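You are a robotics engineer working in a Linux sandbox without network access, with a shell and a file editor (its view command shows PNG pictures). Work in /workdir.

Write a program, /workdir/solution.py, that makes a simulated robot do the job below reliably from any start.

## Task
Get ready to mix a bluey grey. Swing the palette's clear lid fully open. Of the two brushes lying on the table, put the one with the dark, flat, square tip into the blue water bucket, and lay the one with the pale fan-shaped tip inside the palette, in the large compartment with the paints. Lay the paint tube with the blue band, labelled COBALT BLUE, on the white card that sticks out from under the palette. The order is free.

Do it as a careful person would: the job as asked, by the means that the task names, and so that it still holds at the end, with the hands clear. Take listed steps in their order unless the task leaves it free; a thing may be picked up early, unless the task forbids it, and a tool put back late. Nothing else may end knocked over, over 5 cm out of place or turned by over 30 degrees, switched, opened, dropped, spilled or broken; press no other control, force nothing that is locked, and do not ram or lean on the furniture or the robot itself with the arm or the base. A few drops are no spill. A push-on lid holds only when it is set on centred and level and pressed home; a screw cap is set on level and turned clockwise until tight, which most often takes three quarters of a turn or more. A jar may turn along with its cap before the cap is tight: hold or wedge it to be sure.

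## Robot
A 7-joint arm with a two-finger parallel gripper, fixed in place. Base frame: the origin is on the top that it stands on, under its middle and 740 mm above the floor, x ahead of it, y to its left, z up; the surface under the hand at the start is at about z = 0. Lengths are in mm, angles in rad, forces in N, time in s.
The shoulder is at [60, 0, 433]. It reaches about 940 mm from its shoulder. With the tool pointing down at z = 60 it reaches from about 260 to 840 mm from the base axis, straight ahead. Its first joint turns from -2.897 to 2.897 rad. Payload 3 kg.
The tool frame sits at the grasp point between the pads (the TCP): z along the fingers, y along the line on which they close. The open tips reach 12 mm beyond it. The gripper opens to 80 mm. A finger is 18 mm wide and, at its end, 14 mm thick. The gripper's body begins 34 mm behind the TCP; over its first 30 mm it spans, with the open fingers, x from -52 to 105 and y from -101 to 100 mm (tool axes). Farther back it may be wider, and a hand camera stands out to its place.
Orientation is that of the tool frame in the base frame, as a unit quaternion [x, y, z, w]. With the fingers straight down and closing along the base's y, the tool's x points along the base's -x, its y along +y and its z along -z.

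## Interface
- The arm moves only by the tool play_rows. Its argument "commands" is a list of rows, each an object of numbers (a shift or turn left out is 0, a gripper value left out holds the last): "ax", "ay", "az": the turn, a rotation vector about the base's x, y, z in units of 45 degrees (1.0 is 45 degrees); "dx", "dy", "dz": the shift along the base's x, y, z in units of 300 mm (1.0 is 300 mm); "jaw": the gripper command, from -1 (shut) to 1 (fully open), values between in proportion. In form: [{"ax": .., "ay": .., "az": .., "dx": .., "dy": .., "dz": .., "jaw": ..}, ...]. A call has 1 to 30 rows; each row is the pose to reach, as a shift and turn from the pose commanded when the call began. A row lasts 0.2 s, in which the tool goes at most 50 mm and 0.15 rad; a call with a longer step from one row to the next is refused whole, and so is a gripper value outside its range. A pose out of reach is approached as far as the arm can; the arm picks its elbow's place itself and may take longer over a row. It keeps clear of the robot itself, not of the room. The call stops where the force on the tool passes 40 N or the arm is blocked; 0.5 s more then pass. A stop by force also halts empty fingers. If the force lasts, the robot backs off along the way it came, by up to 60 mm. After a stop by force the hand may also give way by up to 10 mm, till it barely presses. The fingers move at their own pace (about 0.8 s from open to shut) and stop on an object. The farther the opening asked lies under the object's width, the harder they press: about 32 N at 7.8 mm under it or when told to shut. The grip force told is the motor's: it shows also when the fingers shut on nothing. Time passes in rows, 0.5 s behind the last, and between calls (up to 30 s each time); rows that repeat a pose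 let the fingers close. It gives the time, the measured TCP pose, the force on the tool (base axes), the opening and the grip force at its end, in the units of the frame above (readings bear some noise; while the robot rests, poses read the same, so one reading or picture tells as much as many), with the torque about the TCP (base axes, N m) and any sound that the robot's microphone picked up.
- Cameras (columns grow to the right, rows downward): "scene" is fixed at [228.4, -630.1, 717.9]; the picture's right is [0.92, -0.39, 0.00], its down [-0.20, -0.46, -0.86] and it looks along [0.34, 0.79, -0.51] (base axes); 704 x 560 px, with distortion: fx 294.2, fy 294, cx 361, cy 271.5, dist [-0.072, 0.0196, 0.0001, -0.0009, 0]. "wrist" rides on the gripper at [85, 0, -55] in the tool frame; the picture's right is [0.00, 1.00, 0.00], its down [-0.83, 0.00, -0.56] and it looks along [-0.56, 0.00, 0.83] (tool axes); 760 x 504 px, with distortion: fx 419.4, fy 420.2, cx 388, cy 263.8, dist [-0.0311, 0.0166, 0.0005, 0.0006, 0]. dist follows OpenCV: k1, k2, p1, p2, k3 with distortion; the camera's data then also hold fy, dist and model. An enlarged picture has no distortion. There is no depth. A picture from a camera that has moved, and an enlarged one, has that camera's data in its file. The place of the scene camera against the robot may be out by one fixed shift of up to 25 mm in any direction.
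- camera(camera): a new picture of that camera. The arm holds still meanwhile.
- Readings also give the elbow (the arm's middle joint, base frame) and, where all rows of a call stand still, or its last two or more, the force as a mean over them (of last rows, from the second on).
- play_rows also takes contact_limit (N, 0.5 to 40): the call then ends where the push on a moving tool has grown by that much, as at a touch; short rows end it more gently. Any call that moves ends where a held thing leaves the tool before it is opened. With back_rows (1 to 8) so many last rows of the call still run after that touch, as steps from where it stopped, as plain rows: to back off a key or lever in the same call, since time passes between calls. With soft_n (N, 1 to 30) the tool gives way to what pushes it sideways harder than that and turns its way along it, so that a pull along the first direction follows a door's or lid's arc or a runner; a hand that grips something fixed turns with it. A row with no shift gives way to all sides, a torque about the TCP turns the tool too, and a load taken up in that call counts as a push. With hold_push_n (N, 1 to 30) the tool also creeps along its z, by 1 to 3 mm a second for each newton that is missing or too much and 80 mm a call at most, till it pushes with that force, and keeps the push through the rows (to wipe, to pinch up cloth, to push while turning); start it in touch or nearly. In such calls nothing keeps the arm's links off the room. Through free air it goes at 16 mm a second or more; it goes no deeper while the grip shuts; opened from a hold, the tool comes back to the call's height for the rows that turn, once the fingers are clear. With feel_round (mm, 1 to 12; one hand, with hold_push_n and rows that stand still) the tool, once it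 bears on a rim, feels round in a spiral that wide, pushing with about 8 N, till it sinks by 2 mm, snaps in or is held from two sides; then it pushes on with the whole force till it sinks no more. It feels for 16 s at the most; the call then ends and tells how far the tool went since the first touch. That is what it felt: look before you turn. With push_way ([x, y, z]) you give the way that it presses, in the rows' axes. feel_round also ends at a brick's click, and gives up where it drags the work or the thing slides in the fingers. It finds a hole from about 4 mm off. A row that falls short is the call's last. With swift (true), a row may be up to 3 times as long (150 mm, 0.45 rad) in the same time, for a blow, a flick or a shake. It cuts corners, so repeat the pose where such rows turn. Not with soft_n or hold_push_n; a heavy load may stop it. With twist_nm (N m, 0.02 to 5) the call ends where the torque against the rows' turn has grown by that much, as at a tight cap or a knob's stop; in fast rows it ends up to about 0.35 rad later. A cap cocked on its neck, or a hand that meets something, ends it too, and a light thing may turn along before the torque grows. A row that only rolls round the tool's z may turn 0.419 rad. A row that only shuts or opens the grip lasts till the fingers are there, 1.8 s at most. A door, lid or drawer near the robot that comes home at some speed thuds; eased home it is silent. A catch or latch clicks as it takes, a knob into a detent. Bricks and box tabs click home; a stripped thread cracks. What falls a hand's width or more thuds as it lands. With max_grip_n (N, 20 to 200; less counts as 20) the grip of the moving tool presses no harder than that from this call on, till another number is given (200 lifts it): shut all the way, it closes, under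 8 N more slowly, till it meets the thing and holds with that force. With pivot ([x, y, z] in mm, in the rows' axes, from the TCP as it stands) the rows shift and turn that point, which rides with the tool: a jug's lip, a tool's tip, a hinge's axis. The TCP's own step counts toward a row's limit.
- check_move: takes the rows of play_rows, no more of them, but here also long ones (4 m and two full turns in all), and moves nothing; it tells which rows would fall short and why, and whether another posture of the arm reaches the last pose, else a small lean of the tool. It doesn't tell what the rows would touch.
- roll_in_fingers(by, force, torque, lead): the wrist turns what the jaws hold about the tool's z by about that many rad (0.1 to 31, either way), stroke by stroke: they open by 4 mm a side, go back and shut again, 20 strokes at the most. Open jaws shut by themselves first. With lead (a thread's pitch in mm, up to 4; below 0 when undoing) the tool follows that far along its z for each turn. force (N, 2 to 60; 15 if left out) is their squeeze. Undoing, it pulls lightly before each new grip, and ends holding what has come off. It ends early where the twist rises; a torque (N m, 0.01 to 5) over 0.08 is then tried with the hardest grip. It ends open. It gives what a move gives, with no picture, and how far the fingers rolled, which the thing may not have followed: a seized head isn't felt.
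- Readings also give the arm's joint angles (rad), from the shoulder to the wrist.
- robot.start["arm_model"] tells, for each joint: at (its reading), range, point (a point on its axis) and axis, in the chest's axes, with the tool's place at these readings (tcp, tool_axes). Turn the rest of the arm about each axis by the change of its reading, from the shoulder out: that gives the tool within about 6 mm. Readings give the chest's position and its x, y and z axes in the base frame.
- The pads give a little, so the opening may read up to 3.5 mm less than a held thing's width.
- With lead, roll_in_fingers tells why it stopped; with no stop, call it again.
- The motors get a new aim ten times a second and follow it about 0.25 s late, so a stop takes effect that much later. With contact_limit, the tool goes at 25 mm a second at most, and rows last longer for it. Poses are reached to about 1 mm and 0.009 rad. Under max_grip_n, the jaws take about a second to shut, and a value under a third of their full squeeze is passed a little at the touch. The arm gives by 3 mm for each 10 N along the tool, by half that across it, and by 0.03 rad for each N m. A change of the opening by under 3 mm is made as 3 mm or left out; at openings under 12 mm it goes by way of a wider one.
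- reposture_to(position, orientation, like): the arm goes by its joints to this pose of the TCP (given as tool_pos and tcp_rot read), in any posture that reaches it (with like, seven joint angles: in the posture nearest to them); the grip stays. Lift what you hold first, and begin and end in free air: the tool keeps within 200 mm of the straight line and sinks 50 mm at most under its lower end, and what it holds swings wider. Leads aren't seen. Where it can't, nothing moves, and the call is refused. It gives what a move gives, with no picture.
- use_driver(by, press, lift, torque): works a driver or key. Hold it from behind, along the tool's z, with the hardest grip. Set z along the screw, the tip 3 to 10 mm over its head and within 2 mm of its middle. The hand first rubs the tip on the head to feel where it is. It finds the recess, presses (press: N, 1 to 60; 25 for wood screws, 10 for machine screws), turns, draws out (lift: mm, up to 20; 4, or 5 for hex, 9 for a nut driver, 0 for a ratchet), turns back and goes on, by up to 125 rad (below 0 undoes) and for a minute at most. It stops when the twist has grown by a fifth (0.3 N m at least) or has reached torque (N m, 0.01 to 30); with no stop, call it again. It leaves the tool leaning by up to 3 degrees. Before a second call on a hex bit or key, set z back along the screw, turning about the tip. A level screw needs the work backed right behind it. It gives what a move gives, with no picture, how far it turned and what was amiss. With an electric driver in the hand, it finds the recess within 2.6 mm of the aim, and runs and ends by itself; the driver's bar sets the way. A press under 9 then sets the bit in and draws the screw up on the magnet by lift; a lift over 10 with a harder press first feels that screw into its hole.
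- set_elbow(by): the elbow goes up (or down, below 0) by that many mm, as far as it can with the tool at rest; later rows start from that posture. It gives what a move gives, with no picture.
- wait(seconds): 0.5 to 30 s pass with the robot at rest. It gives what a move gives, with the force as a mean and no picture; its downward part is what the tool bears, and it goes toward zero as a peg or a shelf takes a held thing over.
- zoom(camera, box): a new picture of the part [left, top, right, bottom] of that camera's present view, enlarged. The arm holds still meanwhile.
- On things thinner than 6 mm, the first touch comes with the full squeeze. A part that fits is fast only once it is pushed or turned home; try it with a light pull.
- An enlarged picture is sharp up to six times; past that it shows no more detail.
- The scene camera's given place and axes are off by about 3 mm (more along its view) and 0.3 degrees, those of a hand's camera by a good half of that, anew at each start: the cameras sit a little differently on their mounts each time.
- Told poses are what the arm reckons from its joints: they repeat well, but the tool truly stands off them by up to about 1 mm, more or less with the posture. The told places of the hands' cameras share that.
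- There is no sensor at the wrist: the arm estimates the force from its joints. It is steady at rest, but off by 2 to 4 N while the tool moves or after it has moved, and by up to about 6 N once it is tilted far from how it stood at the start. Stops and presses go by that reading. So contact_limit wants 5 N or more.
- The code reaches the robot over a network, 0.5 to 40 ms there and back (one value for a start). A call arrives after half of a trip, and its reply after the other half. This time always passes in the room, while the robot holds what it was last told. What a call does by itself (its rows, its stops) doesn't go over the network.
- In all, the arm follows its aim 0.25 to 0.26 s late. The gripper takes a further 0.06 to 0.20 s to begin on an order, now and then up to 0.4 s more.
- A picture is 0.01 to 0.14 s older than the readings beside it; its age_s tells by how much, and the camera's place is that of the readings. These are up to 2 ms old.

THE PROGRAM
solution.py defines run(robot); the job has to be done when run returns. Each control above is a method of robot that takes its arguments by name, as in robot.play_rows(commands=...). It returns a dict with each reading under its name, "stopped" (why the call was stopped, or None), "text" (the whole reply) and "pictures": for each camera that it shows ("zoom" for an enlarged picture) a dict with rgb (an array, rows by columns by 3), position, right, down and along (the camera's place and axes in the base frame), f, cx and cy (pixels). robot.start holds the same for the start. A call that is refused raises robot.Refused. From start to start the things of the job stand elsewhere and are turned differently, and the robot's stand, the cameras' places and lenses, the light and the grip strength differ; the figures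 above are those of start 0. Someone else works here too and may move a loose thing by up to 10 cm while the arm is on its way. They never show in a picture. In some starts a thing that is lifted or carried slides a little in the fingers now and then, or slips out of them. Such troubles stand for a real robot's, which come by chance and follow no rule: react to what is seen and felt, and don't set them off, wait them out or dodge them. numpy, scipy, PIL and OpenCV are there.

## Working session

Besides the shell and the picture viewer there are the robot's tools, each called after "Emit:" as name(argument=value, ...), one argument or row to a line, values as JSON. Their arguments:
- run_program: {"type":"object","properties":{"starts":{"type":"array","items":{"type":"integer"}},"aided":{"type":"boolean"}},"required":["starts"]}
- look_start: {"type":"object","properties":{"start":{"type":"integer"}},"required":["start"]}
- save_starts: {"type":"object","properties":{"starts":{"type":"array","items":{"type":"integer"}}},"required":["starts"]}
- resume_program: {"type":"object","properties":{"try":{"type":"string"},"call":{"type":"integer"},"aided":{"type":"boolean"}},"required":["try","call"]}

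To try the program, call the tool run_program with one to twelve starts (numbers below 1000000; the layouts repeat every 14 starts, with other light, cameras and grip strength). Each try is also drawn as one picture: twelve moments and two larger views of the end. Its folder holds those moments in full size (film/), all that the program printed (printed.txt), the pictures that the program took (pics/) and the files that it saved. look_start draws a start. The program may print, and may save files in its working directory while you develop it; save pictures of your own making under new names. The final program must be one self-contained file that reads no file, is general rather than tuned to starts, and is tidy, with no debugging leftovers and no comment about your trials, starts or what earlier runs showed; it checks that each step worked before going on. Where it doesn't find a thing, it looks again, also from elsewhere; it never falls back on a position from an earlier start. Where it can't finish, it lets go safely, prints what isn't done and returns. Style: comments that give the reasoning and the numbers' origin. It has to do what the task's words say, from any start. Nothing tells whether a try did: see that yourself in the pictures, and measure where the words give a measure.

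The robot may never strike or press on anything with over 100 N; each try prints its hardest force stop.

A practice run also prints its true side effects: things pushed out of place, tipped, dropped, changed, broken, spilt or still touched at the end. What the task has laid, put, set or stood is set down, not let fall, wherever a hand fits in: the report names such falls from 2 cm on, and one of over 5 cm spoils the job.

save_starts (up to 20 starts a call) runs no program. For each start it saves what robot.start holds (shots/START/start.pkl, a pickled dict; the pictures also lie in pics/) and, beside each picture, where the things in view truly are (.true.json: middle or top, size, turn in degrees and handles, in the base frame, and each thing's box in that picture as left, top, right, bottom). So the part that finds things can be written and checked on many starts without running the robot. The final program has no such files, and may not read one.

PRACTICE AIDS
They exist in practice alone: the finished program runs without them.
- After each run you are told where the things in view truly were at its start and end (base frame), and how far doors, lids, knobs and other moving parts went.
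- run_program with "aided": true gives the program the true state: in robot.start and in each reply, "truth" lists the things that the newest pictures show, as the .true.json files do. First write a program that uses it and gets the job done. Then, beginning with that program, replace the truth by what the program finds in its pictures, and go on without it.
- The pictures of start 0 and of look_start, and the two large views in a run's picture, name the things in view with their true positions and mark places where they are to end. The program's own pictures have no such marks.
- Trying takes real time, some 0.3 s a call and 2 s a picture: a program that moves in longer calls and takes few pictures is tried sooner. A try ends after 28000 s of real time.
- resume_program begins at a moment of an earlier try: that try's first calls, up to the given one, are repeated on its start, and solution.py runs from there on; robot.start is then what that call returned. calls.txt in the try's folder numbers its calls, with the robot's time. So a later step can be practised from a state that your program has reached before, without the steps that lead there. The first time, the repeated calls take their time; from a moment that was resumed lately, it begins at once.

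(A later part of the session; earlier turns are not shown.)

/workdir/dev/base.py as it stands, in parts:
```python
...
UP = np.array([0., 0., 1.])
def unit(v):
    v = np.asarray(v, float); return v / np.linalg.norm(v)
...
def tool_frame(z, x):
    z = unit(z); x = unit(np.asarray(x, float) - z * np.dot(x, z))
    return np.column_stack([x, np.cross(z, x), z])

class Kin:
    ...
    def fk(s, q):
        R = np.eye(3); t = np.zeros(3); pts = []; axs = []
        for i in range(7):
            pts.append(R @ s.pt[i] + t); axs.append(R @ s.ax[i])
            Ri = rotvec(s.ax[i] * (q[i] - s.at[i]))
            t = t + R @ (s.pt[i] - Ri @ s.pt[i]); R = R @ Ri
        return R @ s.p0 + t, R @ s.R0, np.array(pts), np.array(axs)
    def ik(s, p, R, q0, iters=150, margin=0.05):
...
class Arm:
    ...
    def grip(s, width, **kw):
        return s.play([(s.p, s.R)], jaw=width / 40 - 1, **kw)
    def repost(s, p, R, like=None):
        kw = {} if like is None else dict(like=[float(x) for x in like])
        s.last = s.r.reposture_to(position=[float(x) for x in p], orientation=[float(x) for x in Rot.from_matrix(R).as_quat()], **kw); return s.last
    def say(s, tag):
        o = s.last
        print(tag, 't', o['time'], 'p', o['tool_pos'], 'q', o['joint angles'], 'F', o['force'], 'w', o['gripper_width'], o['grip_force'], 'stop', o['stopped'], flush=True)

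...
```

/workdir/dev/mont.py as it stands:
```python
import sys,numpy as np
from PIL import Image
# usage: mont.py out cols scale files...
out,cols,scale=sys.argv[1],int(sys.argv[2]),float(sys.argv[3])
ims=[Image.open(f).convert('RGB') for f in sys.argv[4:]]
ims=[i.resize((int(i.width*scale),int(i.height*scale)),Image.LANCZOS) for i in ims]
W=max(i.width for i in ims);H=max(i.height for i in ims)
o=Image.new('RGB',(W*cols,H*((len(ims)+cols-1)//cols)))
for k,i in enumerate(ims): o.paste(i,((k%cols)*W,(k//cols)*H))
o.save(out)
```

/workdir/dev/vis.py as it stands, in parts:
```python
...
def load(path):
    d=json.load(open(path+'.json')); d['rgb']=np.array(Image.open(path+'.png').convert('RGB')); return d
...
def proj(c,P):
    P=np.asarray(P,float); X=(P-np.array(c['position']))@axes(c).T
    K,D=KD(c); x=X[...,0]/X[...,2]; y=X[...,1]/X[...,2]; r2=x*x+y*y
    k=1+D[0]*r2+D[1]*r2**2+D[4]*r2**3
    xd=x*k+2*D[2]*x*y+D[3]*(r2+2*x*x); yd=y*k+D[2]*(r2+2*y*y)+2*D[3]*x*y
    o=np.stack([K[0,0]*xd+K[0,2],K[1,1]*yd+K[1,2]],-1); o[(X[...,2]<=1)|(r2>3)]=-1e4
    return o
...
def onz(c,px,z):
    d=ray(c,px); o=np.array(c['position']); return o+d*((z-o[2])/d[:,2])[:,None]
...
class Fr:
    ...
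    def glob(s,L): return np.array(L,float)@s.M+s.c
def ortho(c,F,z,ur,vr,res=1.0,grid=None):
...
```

View /workdir/tmp/o1.png

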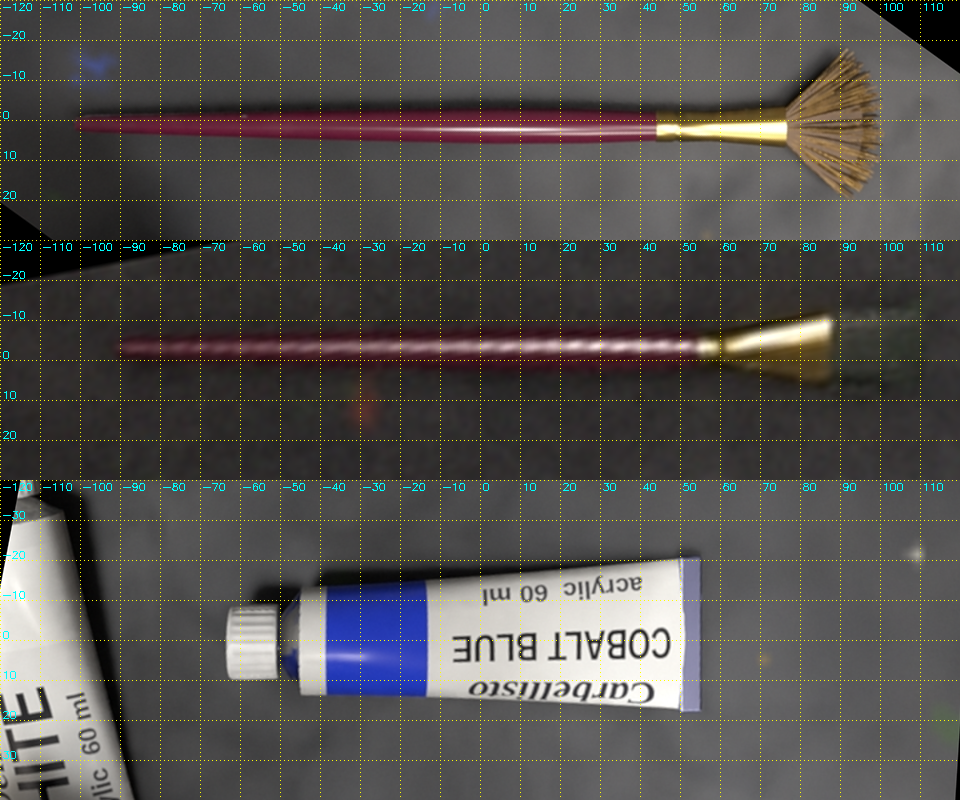

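View /workdir/tmp/m.png

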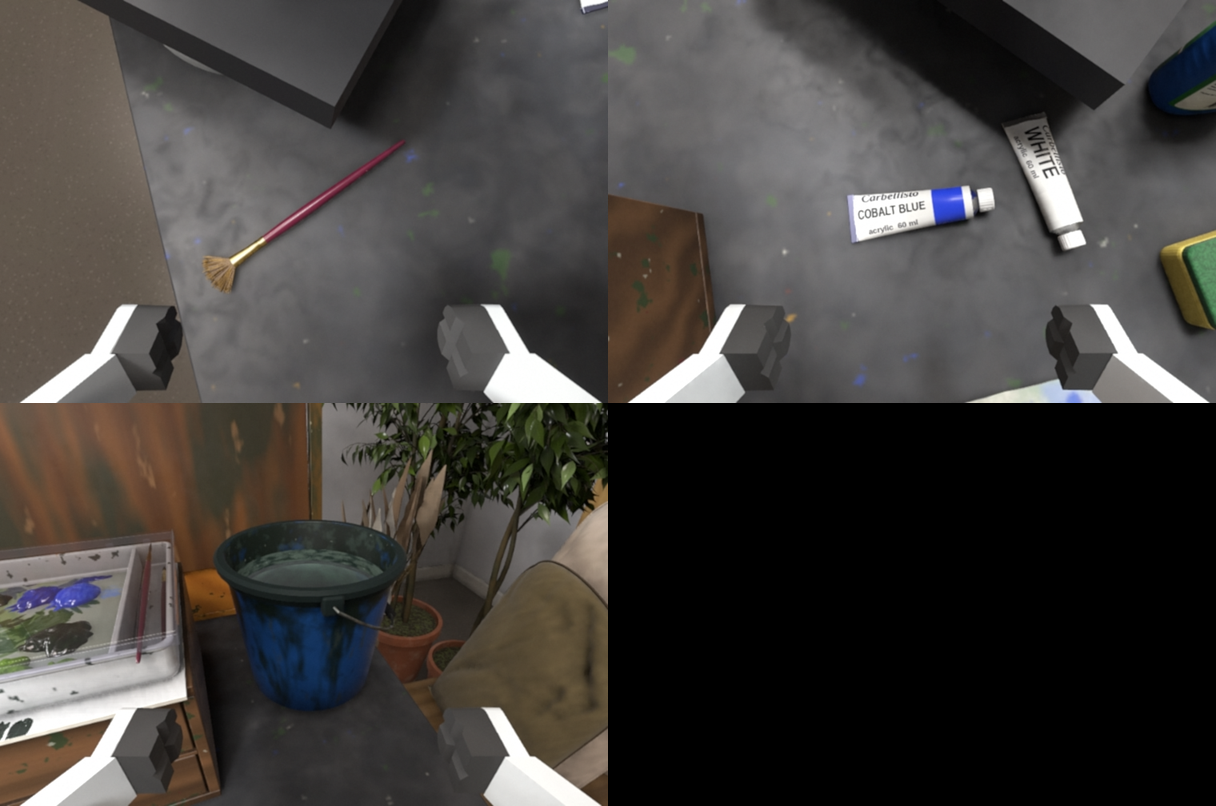

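```bash
cd /workdir; cat > tmp/a.py <<'E'
import sys; sys.path.insert(0,'dev')
from vis import *
d='runs/007_start1/pics/'
w13,w18,w25=[load(d+n) for n in('013_wrist','018_wrist','025_wrist')]
print(onz(w13,[(419,132)],100),onz(w13,[(414,159)],80),onz(w18,[((1124-608)/.8,85/.8)],100))
S={i:load(f'shots/{i}/pics/000_scene') for i in range(14)}
for i,pts in ((0,[(243,389),(76,442),(122,352)]),(13,[(1117-704,338),(1265-704,412),(1330-704,316),(1198-704,230)]),(10,[(378,968-560),(502,968-560),(492,1082-560)]),(11,[(1155-704,1008-560),(1345-704,1092-560)]),(12,[(220,427),(30,432),(153,331)]),(5,[(818-704,315),(833-704,390),(955-704,317)]),(9,[(1125-704,137),(1072-704,175),(1160-704,220)])):
    print(i,np.round(onz(S[i],pts,100)[:,:2]).tolist())
F=Fr(624,-41,-130.3)
im=w25['rgb'].copy()
def circ(c,r,z):
    t=np.linspace(0,2*np.pi,80); return np.c_[c[0]+r*np.cos(t),c[1]+r*np.sin(t),t*0+z]
def dots(im,cam,P,col=(255,255,0)):
    for p in proj(cam,P): cv2.circle(im,(int(p[0]),int(p[1])),1,col,-1)
for r,z in ((108,183),(97,186),(68,0),(88,130)): dots(im,w25,circ((878,-218),r,z))
d6='runs/006_start1/pics/'
w53,z57=load(d6+'053_wrist'),load(d6+'057_zoom')
def boxl(u0,u1,v0,v1,z0,z1):
    P=[]
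    for t in np.linspace(0,1,40):
        for a in (0,1):
            for b in (0,1):
                for L in ((t,a,b),(a,t,b),(a,b,t)): P.append([u0+(u1-u0)*L[0],v0+(v1-v0)*L[1],z0+(z1-z0)*L[2]])
    return F.glob(P)
im2=w53['rgb'].copy(); dots(im2,w53,boxl(-260,-180,-120,425,415,850)); dots(im2,w53,boxl(-260,-185,-60,365,0,415),(0,255,255))
im3=S[11]['rgb'].copy(); F=Fr(836,-253,-130.3); dots(im3,S[11],boxl(-260,-180,-120,425,415,850)); dots(im3,S[11],boxl(-260,-185,-60,365,0,415),(0,255,255))
Image.fromarray(im).save('tmp/o1.png');Image.fromarray(im2).save('tmp/o2.png');Image.fromarray(im3).save('tmp/o3.png')
F=Fr(412,-571,-175.3); o=ortho(S[10],F,0,(-600,600),(-950,700),2.2,100); Image.fromarray(o).save('tmp/o4.png')
E
python3 tmp/a.py; python3 dev/mont.py tmp/m.png 2 1 tmp/o{1,2,3,4}.png
```

```text
[[ 146.39004579 -127.54439829  100.        ]] [[ 147.73112544 -132.2316939    80.        ]] [[144.98799971 217.7813832  100.        ]]
0 [[142.0, -79.0], [-208.0, -89.0], [-183.0, 186.0]]
13 [[145.0, 206.0], [-166.0, 154.0], [-197.0, -122.0], [146.0, -141.0]]
10 [[153.0, -157.0], [-187.0, -147.0], [-165.0, 174.0]]
11 [[156.0, 210.0], [-162.0, 167.0]]
12 [[141.0, -137.0], [-180.0, 158.0], [138.0, 208.0]]
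5 [[-180.0, 160.0], [-199.0, -126.0], [181.0, -147.0]]
9 [[-152.0, 178.0], [-193.0, -110.0], [161.0, -65.0]]
```

View /workdir/tmp/m.png

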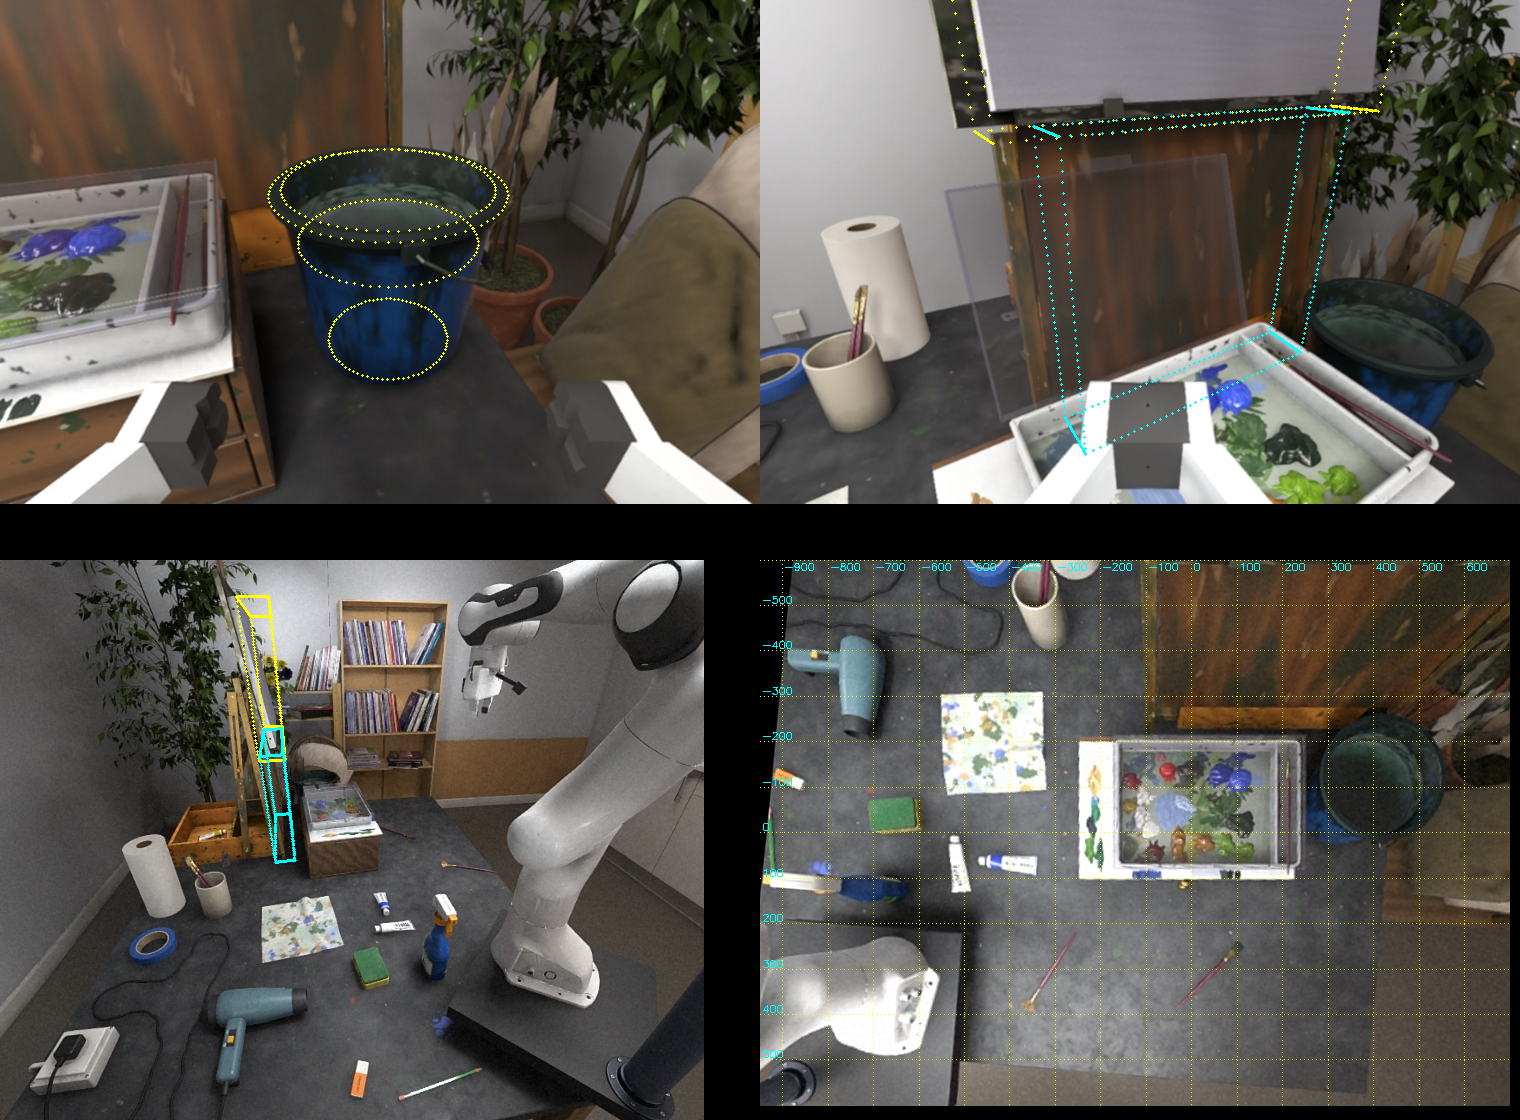

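```bash
cd /workdir; cat > dev/x5.py <<'E'
def run(robot):
    a = Arm(robot)
    sc = robot.start['pictures']['scene']
    def go(p, R, tag, seed=None):
        q = a.kin.ik(np.array(p, float), R, a.q if seed is None else seed)
        try: a.repost(p, R, q)
        except robot.Refused as e: print('refused', e)
        a.say(tag)
    def snap(p):
        X = np.array([sc['right'], sc['down'], sc['along']]) @ (p - sc['position']); c = np.array([sc['cx'], sc['cy']]) + sc['f'] * X[:2] / X[2]
        robot.zoom(camera='scene', box=[int(c[0] - 75), int(c[1] - 60), int(c[0] + 75), int(c[1] + 60)])
    p = sc['position'] + 650 * unit(sc['along'] + 0.3 * sc['down'])
    d = unit(p - sc['position']); h = unit(np.cross(d, UP))
    for tag, R in (('side', tool_frame(h, np.cross(h, d))), ('back', tool_frame(h, d)), ):
        go(p + 50 * h, R, tag); snap(p); robot.camera(camera='scene')
    a.grip(8); snap(p)
    a.grip(80)
    # the long move that was reported as blocked, and its reverse
    qa = np.array([0.62, -0.129, 0.038, 2.335, 0.005, 1.669, -0.007]); qb = np.array([-0.272, 0.656, 0.018, 1.129, -0.011, 1.405, 0.005])
    go(*a.kin.fk(np.array([0, -0.3, 0, 2.2, 0, 1.3, 0]))[:2], 'mid', [0, -0.3, 0, 2.2, 0, 1.3, 0])
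    go(*a.kin.fk(qa)[:2], 'qa', qa)
    for k in (1, 2, 3, 4):
        q = qa + (qb - qa) * k / 4 + np.array([-0.25, 0, 0, 0, 0, 0, 0]) * (k > 1); go(*a.kin.fk(q)[:2], f'hop{k}', q); robot.camera(camera='scene')
    qc = np.array([-1.2, -0.129, 0.038, 2.335, 0.005, 1.669, -0.007])
    go(*a.kin.fk(qc)[:2], 'qc', qc)
    go(*a.kin.fk(q)[:2], 'long', q)
E
cat dev/base.py dev/x5.py > solution.py
```

```text
(no output)
```

Emit:
run_program(
  starts=[1],
)

```text
start 1: the program ran to its end; ended at 28 s after 21 calls; force stops 0; side effects: none; picture: runs/008_start1/film.png
truly, at the start (base frame, mm): palette lid middle [622.0, -43.0, 197.0], turned to 0.3 degrees (shut 0.0, open 109.0); flat brush middle [519.0, -379.0, 5.0], turned 119.0 degrees; water bucket middle [878.0, -218.0, 93.0], turned -139.0 degrees; fan stippler brush middle [155.0, -175.0, 4.0], turned -116.0 degrees; palette top [624.0, -41.0, 158.0], turned -130.0 degrees; paint tube middle [265.0, 159.0, 8.0], turned -135.0 degrees; test board middle [595.0, -22.0, 151.0], turned -130.0 degrees; easel frame middle [900.0, 61.0, 537.0], turned to 0.0 degrees (shut 0.0, open 7.0); palette middle [624.0, -41.0, 169.0], turned -130.0 degrees; canvas middle [892.0, 38.0, 638.0], turned -130.0 degrees; rigger brush middle [720.0, -137.0, 187.0], turned 50.0 degrees; upper paint drawer middle [583.0, -39.0, 95.0], slid to 0.0 (shut 0.0, open 155.0)
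truly, at the end (base frame, mm): palette lid middle [637.0, -36.0, 197.0], turned to 0.3 degrees (shut 0.0, open 109.0); flat brush middle [519.0, -379.0, 5.0], turned 119.0 degrees; water bucket middle [878.0, -218.0, 93.0], turned -139.0 degrees; fan stippler brush middle [155.0, -175.0, 4.0], turned -116.0 degrees; palette top [639.0, -34.0, 158.0], turned -134.0 degrees; paint tube middle [265.0, 159.0, 8.0], turned -135.0 degrees; test board middle [595.0, -22.0, 151.0], turned -130.0 degrees; rigger brush middle [728.0, -136.0, 187.0], turned 46.0 degrees; detail brush middle [739.0, -138.0, 161.0], turned 47.0 degrees; round brush middle [728.0, -122.0, 161.0], turned 47.0 degrees; bucket handle middle [932.0, -281.0, 110.0], turned to -36.0 degrees (shut -36.0, open 100.0); palette middle [639.0, -34.0, 169.0], turned -134.0 degrees
truly, parts that move: palette lid turns from 0 (shut) to 109 (open) degrees: 0.3 at the start, 0.3 to 0.3 on the way, 0.3 at the end; easel frame turns from 0 (shut) to 7 (open) degrees: 0 at the start, 0 to 0 on the way, 0 at the end; upper paint drawer slides from 0 (shut) to 155 (open) mm: 0 at the start, 0 to 0 on the way, 0 at the end; lower paint drawer slides from 0 (shut) to 155 (open) mm: 0 at the start, 0 to 0 on the way, 0 at the end; bucket handle turns from -36 (shut) to 100 (open) degrees: -36 at the start, -36 to -36 on the way, -36 at the end
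side t 4.5 p [440.8, -380.9, 263.3] q [0.475, 0.693, -1.03, 2.597, -2.747, 1.208, -0.731] F [-2.2, -0.1, -0.4] w 80.1 0.0 stop None
back t 6.7 p [441.0, -380.5, 263.6] q [0.791, 1.241, -1.18, 2.541, -2.618, 0.939, -1.826] F [-2.5, -0.1, -0.5] w 80.1 0.1 stop None
mid t 14.0 p [510.8, 0.3, 501.5] q [0.005, -0.3, -0.003, 2.199, -0.002, 1.302, 0.0] F [-1.3, -1.0, 1.1] w 80.1 0.1 stop None
qa t 15.7 p [316.6, 200.6, 382.9] q [0.581, -0.131, 0.079, 2.337, 0.009, 1.669, -0.009] F [-1.8, -0.8, 1.4] w 80.1 0.1 stop None
hop1 t 16.9 p [461.1, 184.3, 398.3] q [0.454, 0.072, -0.026, 2.028, 0.005, 1.609, -0.007] F [-0.1, -0.3, -0.6] w 80.1 0.2 stop None
hop2 t 18.4 p [607.6, -27.9, 408.5] q [-0.072, 0.264, 0.023, 1.731, -0.002, 1.538, 0.003] F [-1.6, -1.0, -1.1] w 80.1 0.0 stop None
hop3 t 19.6 p [680.7, -179.1, 416.0] q [-0.288, 0.464, 0.009, 1.424, 0.002, 1.477, -0.003] F [-0.7, 0.3, 0.0] w 80.1 0.0 stop None
hop4 t 21.6 p [696.7, -354.0, 420.7] q [-0.503, 0.656, -0.005, 1.129, -0.002, 1.405, 0.0] F [-1.8, -0.8, 1.4] w 80.1 0.0 stop None
qc t 25.0 p [190.2, -299.2, 382.7] q [-1.236, -0.129, 0.072, 2.335, 0.007, 1.667, -0.007] F [-0.1, -1.2, 2.1] w 80.1 0.1 stop None
long t 27.9 p [696.2, -355.8, 420.6] q [-0.52, 0.658, 0.016, 1.127, -0.009, 1.405, 0.003] F [-1.4, -0.4, -0.2] w 80.1 0.0 stop None
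```

```bash
cd /workdir; cat > dev/p1_geometry.py <<'E'
# --------------------------------------------------------------------------------------
# Geometry. Poses are 4 x 4 matrices in the base frame; lengths are mm, angles rad.
# --------------------------------------------------------------------------------------

UP = np.array([0.0, 0.0, 1.0])
rad = np.radians


def unit(vector):
    vector = np.asarray(vector, float)
    return vector / np.linalg.norm(vector, axis=-1, keepdims=True)


def heading(angle):
    """The level unit vector at this angle from the x axis."""
    return np.array([np.cos(angle), np.sin(angle), 0.0])


def bearing(vector):
    return np.arctan2(vector[1], vector[0])


def pose(position=(0, 0, 0), turn=(0, 0, 0)):
    """The pose with this origin, turned by this rotation vector."""
    result = np.eye(4)
    result[:3, :3] = cv2.Rodrigues(np.array(turn, float))[0]
    result[:3, 3] = position
    return result


def aimed(position, z, x):
    """The pose with this z axis whose x axis comes as near to the given one as it can."""
    z = unit(z)
    x = unit(np.asarray(x, float) - z * np.dot(x, z))
    result = np.eye(4)
    result[:3] = np.column_stack([x, np.cross(z, x), z, position])
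    return result


def shifted(frame, by):
    result = np.array(frame)
    result[..., :3, 3] += by
    return result


def apply(frame, points):
    return np.asarray(points, float) @ frame[:3, :3].T + frame[:3, 3]


def turn_between(start, end):
    return Rotation.from_matrix(end[:3, :3] @ start[:3, :3].T).as_rotvec()


def interpolate(start, end, step, turn_step):
    """Evenly spaced poses on the straight way from start (left out) to end."""
    shift, turn = end[:3, 3] - start[:3, 3], turn_between(start, end)
    count = int(max(np.linalg.norm(shift) / step, np.linalg.norm(turn) / turn_step)) + 1
    origin = shifted(start, -start[:3, 3])
    return [pose(start[:3, 3] + shift * part, turn * part) @ origin
            for part in np.arange(1, count + 1) / count]


E
cat > dev/p2_model.py <<'E'
# --------------------------------------------------------------------------------------
# The arm's kinematics and its shape as a set of balls, for many postures at once.
# --------------------------------------------------------------------------------------

TIP = 12.0            # the fingertips reach this far beyond the TCP
FINGER_HALF = 9.0     # half of a finger's width


def hand_balls(opening):
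    """Balls (x, y, z, radius) in the tool frame that fill the hand and its camera."""
    balls = [(x, y, -52, 17) for x in (-4, 4) for y in np.linspace(-85, 85, 11)]
    balls += [(0, y, -76, 29) for y in np.linspace(-74, 74, 7)]
    balls += [(0, y, -92, 25) for y in (-78, -45, 45, 78)]
    balls += [(-40, y, z, 15) for y in (-14, 14) for z in (-66, -88)]   # box on the back
    balls += [(88, 0, -59, 22), (62, 0, -78, 12), (42, 0, -92, 12)]     # camera and stalk
    for side in (-1, 1):
        # A finger is 14 mm thick at its end and about 26 mm where it leaves the body.
        for z, thickness in ((5, 14), (-4, 14), (-13, 18), (-22, 23), (-31, 26)):
            balls += [(x, side * (opening / 2 + thickness - 7), z, 7) for x in (-2.5, 2.5)]
    return np.array(balls, float)


class Kinematics:
    """The arm as robot.start["arm_model"] describes it."""

    def __init__(self, start):
        model = start["arm_model"]
        chest = aimed(start["chest position"], start["chest axes"][2], start["chest axes"][0])
        self.zero = np.array(model["at"])
        self.low, self.high = np.array(model["range"]).T
        self.points = apply(chest, model["point"])
        self.axes = unit(np.array(model["axis"]) @ chest[:3, :3].T)
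        self.tool_at_zero = chest @ aimed(model["tcp"], model["tool_axes"][2],
                                          model["tool_axes"][0])
        self.shoulder = self.points[1]
        self.twists = np.zeros((7, 4, 4))
        for twist, point, axis in zip(self.twists, self.points, self.axes):
            twist[:3, :3] = np.cross(np.eye(3), axis)
            twist[:3, 3] = np.cross(point, axis)
        self.links, self.balls = self._link_balls()

    def _link_balls(self):
        """Strings of balls along the links; the radii are read off pictures of the arm."""
        _, shoulder, upper, elbow, wrist, _, flange = self.points
        a = self.axes
        forearm = wrist - a[4] * np.dot(wrist - elbow, a[4])
        housing = flange + a[6] * np.dot(wrist - flange, a[6])
        tool = self.tool_at_zero
        strings = [  # link, from, to, radius, number of balls
            (1, shoulder - 65 * a[1], shoulder + 65 * a[1], 68, 3),
            (2, shoulder + 90 * a[2], upper - 60 * a[2], 68, 4),
            (3, elbow - 55 * a[3], elbow + 55 * a[3], 66, 3),
            (4, forearm + 40 * a[4], forearm + 160 * a[4], 66, 3),
            (4, forearm + 190 * a[4] + 35 * SIDE * a[5], wrist + 85 * SIDE * a[5], 46, 6),
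            (5, wrist, wrist + 45 * SIDE * a[5], 58, 2),
            (5, housing - 35 * a[6], housing + 20 * a[6], 54, 2),
            (6, apply(tool, (0, 0, -150)), apply(tool, (0, 0, -118)), 46, 2),
            (6, apply(tool, (0, 42 * KNOB, -130)), apply(tool, (0, 60 * KNOB, -130)), 36, 2)]
        links, balls = [], []
        for link, first, last, radius, count in strings:
            for centre in np.linspace(first, last, count):
                links.append(link)
                balls.append([*centre, radius])
        return np.array(links), np.array(balls)

    def motions(self, postures):
        """How each link has moved since the model's readings: (postures, 7, 4, 4)."""
        angles = (np.atleast_2d(postures) - self.zero)[:, :, None, None]
        moves = (np.eye(4) + np.sin(angles) * self.twists
                 + (1 - np.cos(angles)) * (self.twists @ self.twists))
        for joint in range(1, 7):
            moves[:, joint] = moves[:, joint - 1] @ moves[:, joint]
        return moves

    def tool(self, postures):
        return self.motions(postures)[:, 6] @ self.tool_at_zero

    def shape(self, postures, carried):
        """Centres of the links' balls and of those carried in the tool frame, and radii."""
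        moves = self.motions(postures)
        own = moves[:, self.links]
        arm = np.einsum("nbij,bj->nbi", own[..., :3, :3], self.balls[:, :3]) + own[..., :3, 3]
        tools = moves[:, 6] @ self.tool_at_zero
        hand = carried[:, :3] @ tools[:, :3, :3].transpose(0, 2, 1) + tools[:, None, :3, 3]
        return np.concatenate([arm, hand], axis=1), np.r_[self.balls[:, 3], carried[:, 3]]

    def slack(self, postures):
        """The least distance of any joint from the ends of its range."""
        return np.minimum(postures - self.low, self.high - postures).min(axis=-1)

    def solve(self, targets, seeds, rounds=60, centring=0.0):
        """Damped least squares from each seed; gives the postures and which of them arrived.

        With centring, the spare seventh freedom draws the joints away from their limits.
        """
        postures = np.array(seeds, float)
        middle, half = (self.high + self.low) / 2, (self.high - self.low) / 2
        arrived = np.zeros(len(postures), bool)
        busy = np.arange(len(postures))
        for round_ in range(rounds):
            moves = self.motions(postures[busy])
            tools = moves[:, 6] @ self.tool_at_zero
            turn = targets[busy, :3, :3] @ tools[:, :3, :3].transpose(0, 2, 1)
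            # 300 mm count as much as 1 rad, which is about the arm's lever.
            error = np.hstack([(targets[busy, :3, 3] - tools[:, :3, 3]) / 300,
                               Rotation.from_matrix(turn).as_rotvec()])
            near = np.abs(error).max(axis=1) < 2e-3
            drawing = centring > 0 and round_ < rounds // 2
            if not drawing:
                arrived[busy[near]] = True
                busy, moves, tools, error = busy[~near], moves[~near], tools[~near], error[~near]
                if not len(busy):
                    break
            axes = np.einsum("njab,jb->nja", moves[..., :3, :3], self.axes)
            points = np.einsum("njab,jb->nja", moves[..., :3, :3], self.points) + moves[..., :3, 3]
            columns = np.concatenate([np.cross(axes, tools[:, None, :3, 3] - points) / 300, axes], 2)
            drift = -centring * drawing * ((postures[busy] - middle) / half) ** 5
            error -= np.einsum("nj,njk->nk", drift, columns)
            normal = columns.transpose(0, 2, 1) @ columns + 1e-3 * np.eye(6)
            step = drift + (columns @ np.linalg.solve(normal, error[..., None]))[..., 0]
            step /= np.maximum(1, np.abs(step).max(axis=1, keepdims=True) / 0.4)
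            postures[busy] = np.clip(postures[busy] + step, self.low + 0.03, self.high - 0.03)
        return postures, arrived


E
cat > dev/head.py <<'E'
import cv2
import numpy as np
from scipy import ndimage, optimize
from scipy.sparse.csgraph import dijkstra
from scipy.spatial.transform import Rotation

E
cat > tmp/a.py <<'E'
import sys,pickle,re; sys.path.insert(0,'dev')
import vis
from vis import *
SIDE=1;KNOB=1
for f in('head','p1_geometry','p2_model'): exec(open(f'dev/{f}.py').read())
st=pickle.load(open('shots/1/start.pkl','rb')); K=Kinematics(st)
d='runs/008_start1/pics/'
import glob; fs=sorted(glob.glob(d+'*.png')); print([f.split('/')[-1] for f in fs])
def ov(name,q,opening,out,d=d):
    c=load(d+name); c['position']=np.array(c['position'])+OFF
    C,r=K.shape(np.array([q]),hand_balls(opening)); im=c['rgb'].copy()
    px=proj(c,C[0]); dep=(C[0]-c['position'])@np.array(c['along'])
    m=np.zeros(im.shape[:2],np.uint8)
    for p,rr,dd in zip(px,r,dep): cv2.circle(m,(int(p[0]),int(p[1])),int(rr*c['f']/dd),255,-1)
    cs,_=cv2.findContours(m,cv2.RETR_LIST,cv2.CHAIN_APPROX_NONE); cv2.drawContours(im,cs,-1,(255,0,0),1)
    Image.fromarray(im).save(out)
OFF=np.array([-3,5,0.])
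z=[f.split('/')[-1][:-4] for f in fs if 'zoom' in f]; s=[f.split('/')[-1][:-4] for f in fs if 'scene' in f]
q1=[0.475, 0.693, -1.03, 2.597, -2.747, 1.208, -0.731]; q2=[0.791, 1.241, -1.18, 2.541, -2.618, 0.939, -1.826]
ov(z[0],q1,80,'tmp/o1.png'); ov(z[1],q2,80,'tmp/o2.png'); ov(s[2],q2,80,'tmp/o3.png'); ov(s[3],[0.454, 0.072, -0.026, 2.028, 0.005, 1.609, -0.007],80,'tmp/o4.png')
E
python3 tmp/a.py; python3 dev/mont.py tmp/m.png 2 1 tmp/o{1,2,3,4}.png
```

```text
['000_scene.png', '000_wrist.png', '002_zoom.png', '003_scene.png', '005_zoom.png', '006_scene.png', '008_zoom.png', '014_scene.png', '016_scene.png', '018_scene.png', '020_scene.png']
```

View /workdir/tmp/m.png

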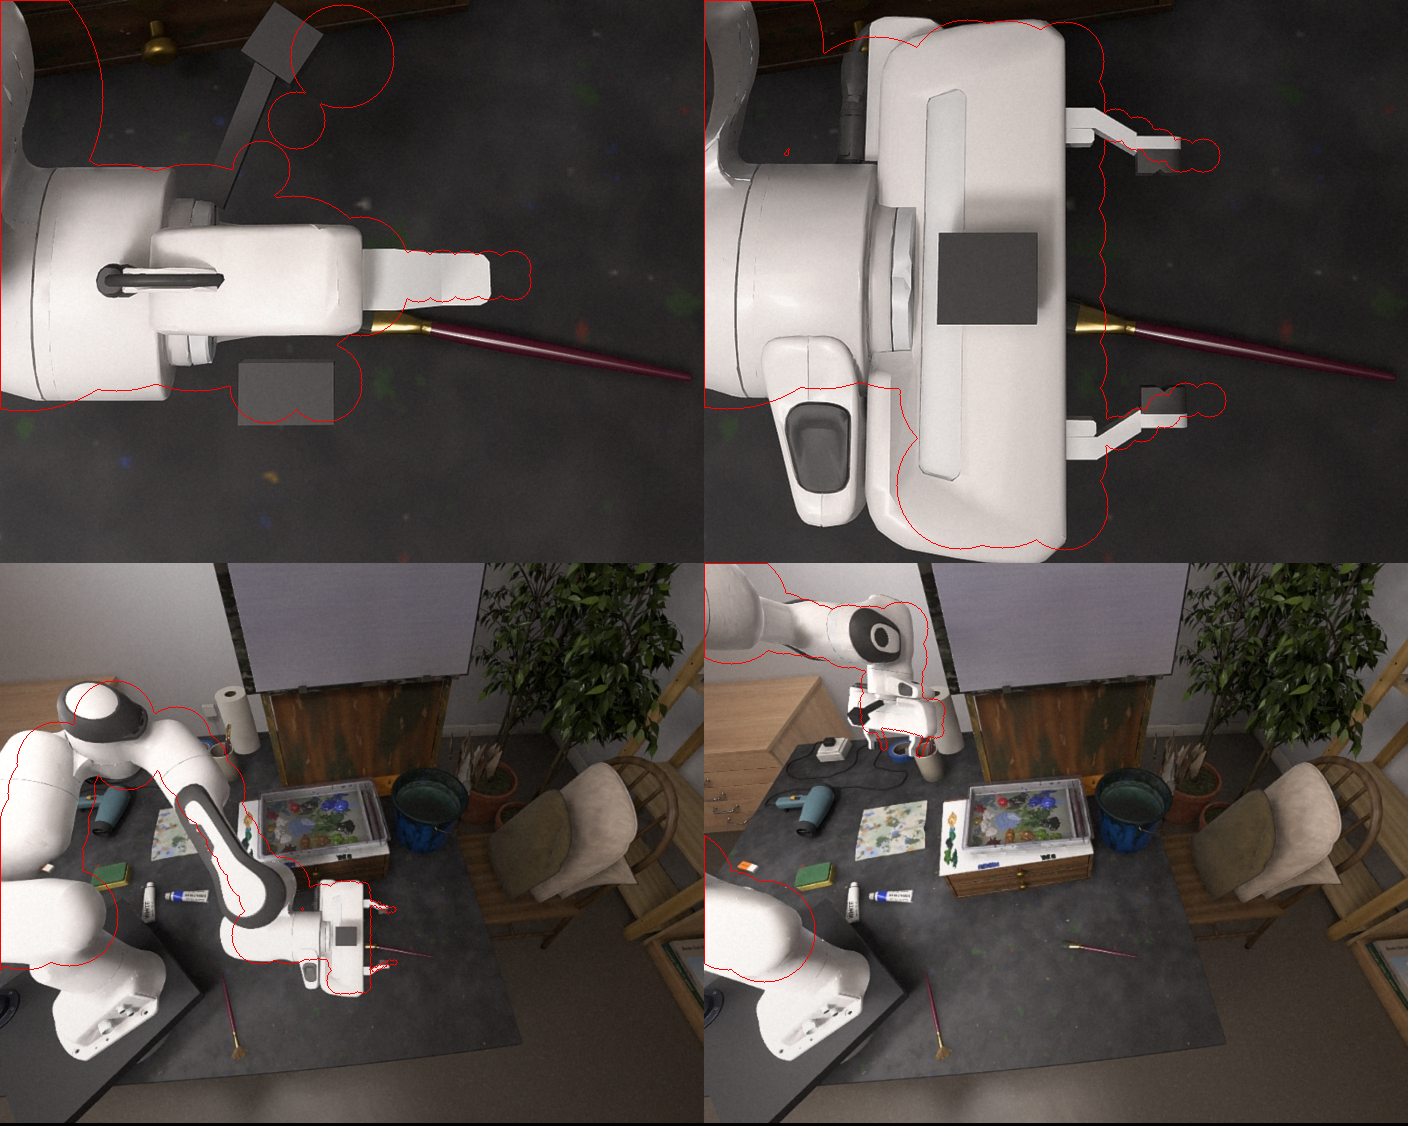

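```bash
cd /workdir; python3 - <<'E'
s=open('dev/p2_model.py').read()
s=s.replace("""    balls = [(x, y, -52, 17) for x in (-4, 4) for y in np.linspace(-85, 85, 11)]
    balls += [(0, y, -76, 29) for y in np.linspace(-74, 74, 7)]
    balls += [(0, y, -92, 25) for y in (-78, -45, 45, 78)]
    balls += [(-40, y, z, 15) for y in (-14, 14) for z in (-66, -88)]   # box on the back
    balls += [(88, 0, -59, 22), (62, 0, -78, 12), (42, 0, -92, 12)]     # camera and stalk
""","""    balls = [(x, y, -46, 11) for x in (-9, 9) for y in np.linspace(-91, 91, 14)]
    balls += [(0, y, -68, 27) for y in np.linspace(-77, 77, 7)]
    balls += [(0, y, -95, 28) for y in (-72, -40, 40, 76)]
    balls += [(-42, y, z, 14) for y in (-9, 9) for z in (-57, -76)]     # box on the back
    balls += [(90, 0, -67, 19), (66, 0, -78, 10), (46, 0, -88, 10)]     # camera and stalk
""")
s=s.replace("(0, 42 * KNOB, -130)), apply(tool, (0, 60 * KNOB, -130)), 36, 2)","(0, -42, -133)), apply(tool, (0, -64, -133)), 30, 2)")
s=s.replace("(4, forearm + 40 * a[4], forearm + 160 * a[4], 66, 3)","(4, forearm + 40 * a[4], forearm + 140 * a[4], 60, 3)")
s=s.replace("(3, elbow - 55 * a[3], elbow + 55 * a[3], 66, 3)","(3, elbow - 55 * a[3], elbow + 55 * a[3], 62, 3)")
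open('dev/p2_model.py','w').write(s)
E
sed -i 's/^OFF=.*/OFF=np.array([12,-10,0.])/' tmp/a.py; cat >> tmp/a.py <<'E'
F=Fr(624,-41,-130.3)
Q=np.linspace(q2,[0,-0.3,0,2.2,0,1.3,0],30); C,r=K.shape(Q,hand_balls(80))
L=np.abs((C-F.c)@F.M.T-[0,0,178])-[116,163,26]; d_=np.linalg.norm(np.maximum(L,0),axis=-1)+np.minimum(L.max(-1),0)-r
print('clearance to palette on the straight joint line',np.round(d_.min(1)))
# controller vs pseudo-inverse
q=np.array([[-0.337,0.599,-0.401,2.281,1.585,1.522,0.304]]); T0=K.tool(q)[0]
H=F.glob([-113,0,166])
for th,r_ in [(0,238),(10,238),(20,238),(32,222),(40,212),(50,205),(60,205),(70,205),(80,205),(90,205)]:
    t=np.radians(th); T=T0.copy(); T[:3,3]=H+r_*(np.cos(t)*F.u+np.sin(t)*UP)+14*(-np.sin(t)*F.u+np.cos(t)*UP)
    q,ok=K.solve(T[None],q)
print(np.round(q,3),'real [0.026,0.274,-0.127,2.129,1.869,0.995,0.749]')
q=np.array([st['joint angles']]); T0=K.tool(q)[0]; T1=K.tool(np.array([[-0.38,-0.201,-0.6,2.473,1.115,1.518,0.826]]))[0]
for T in interpolate(T0,T1,20,0.05): q,ok=K.solve(T[None],q)
print(np.round(q,3),'real [-0.38,-0.201,-0.6,2.473,1.115,1.518,0.826]')
E
python3 tmp/a.py; python3 dev/mont.py tmp/m.png 2 0.8 tmp/o{1,2,3,4}.png
```

```text
['000_scene.png', '000_wrist.png', '002_zoom.png', '003_scene.png', '005_zoom.png', '006_scene.png', '008_zoom.png', '014_scene.png', '016_scene.png', '018_scene.png', '020_scene.png']
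clearance to palette on the straight joint line [133. 124. 114. 105.  96.  82.  61.  40.  18.  -2. -19. -23.  -9.  -2.
  -1.  16.  32.  45.  52.  64.  82. 105. 110. 124. 145. 169. 196. 224.
 254. 285.]
[[ 0.061  0.276 -0.166  2.129  1.875  1.005  0.746]] real [0.026,0.274,-0.127,2.129,1.869,0.995,0.749]
[[-0.378 -0.201 -0.603  2.473  1.115  1.518  0.826]] real [-0.38,-0.201,-0.6,2.473,1.115,1.518,0.826]
```

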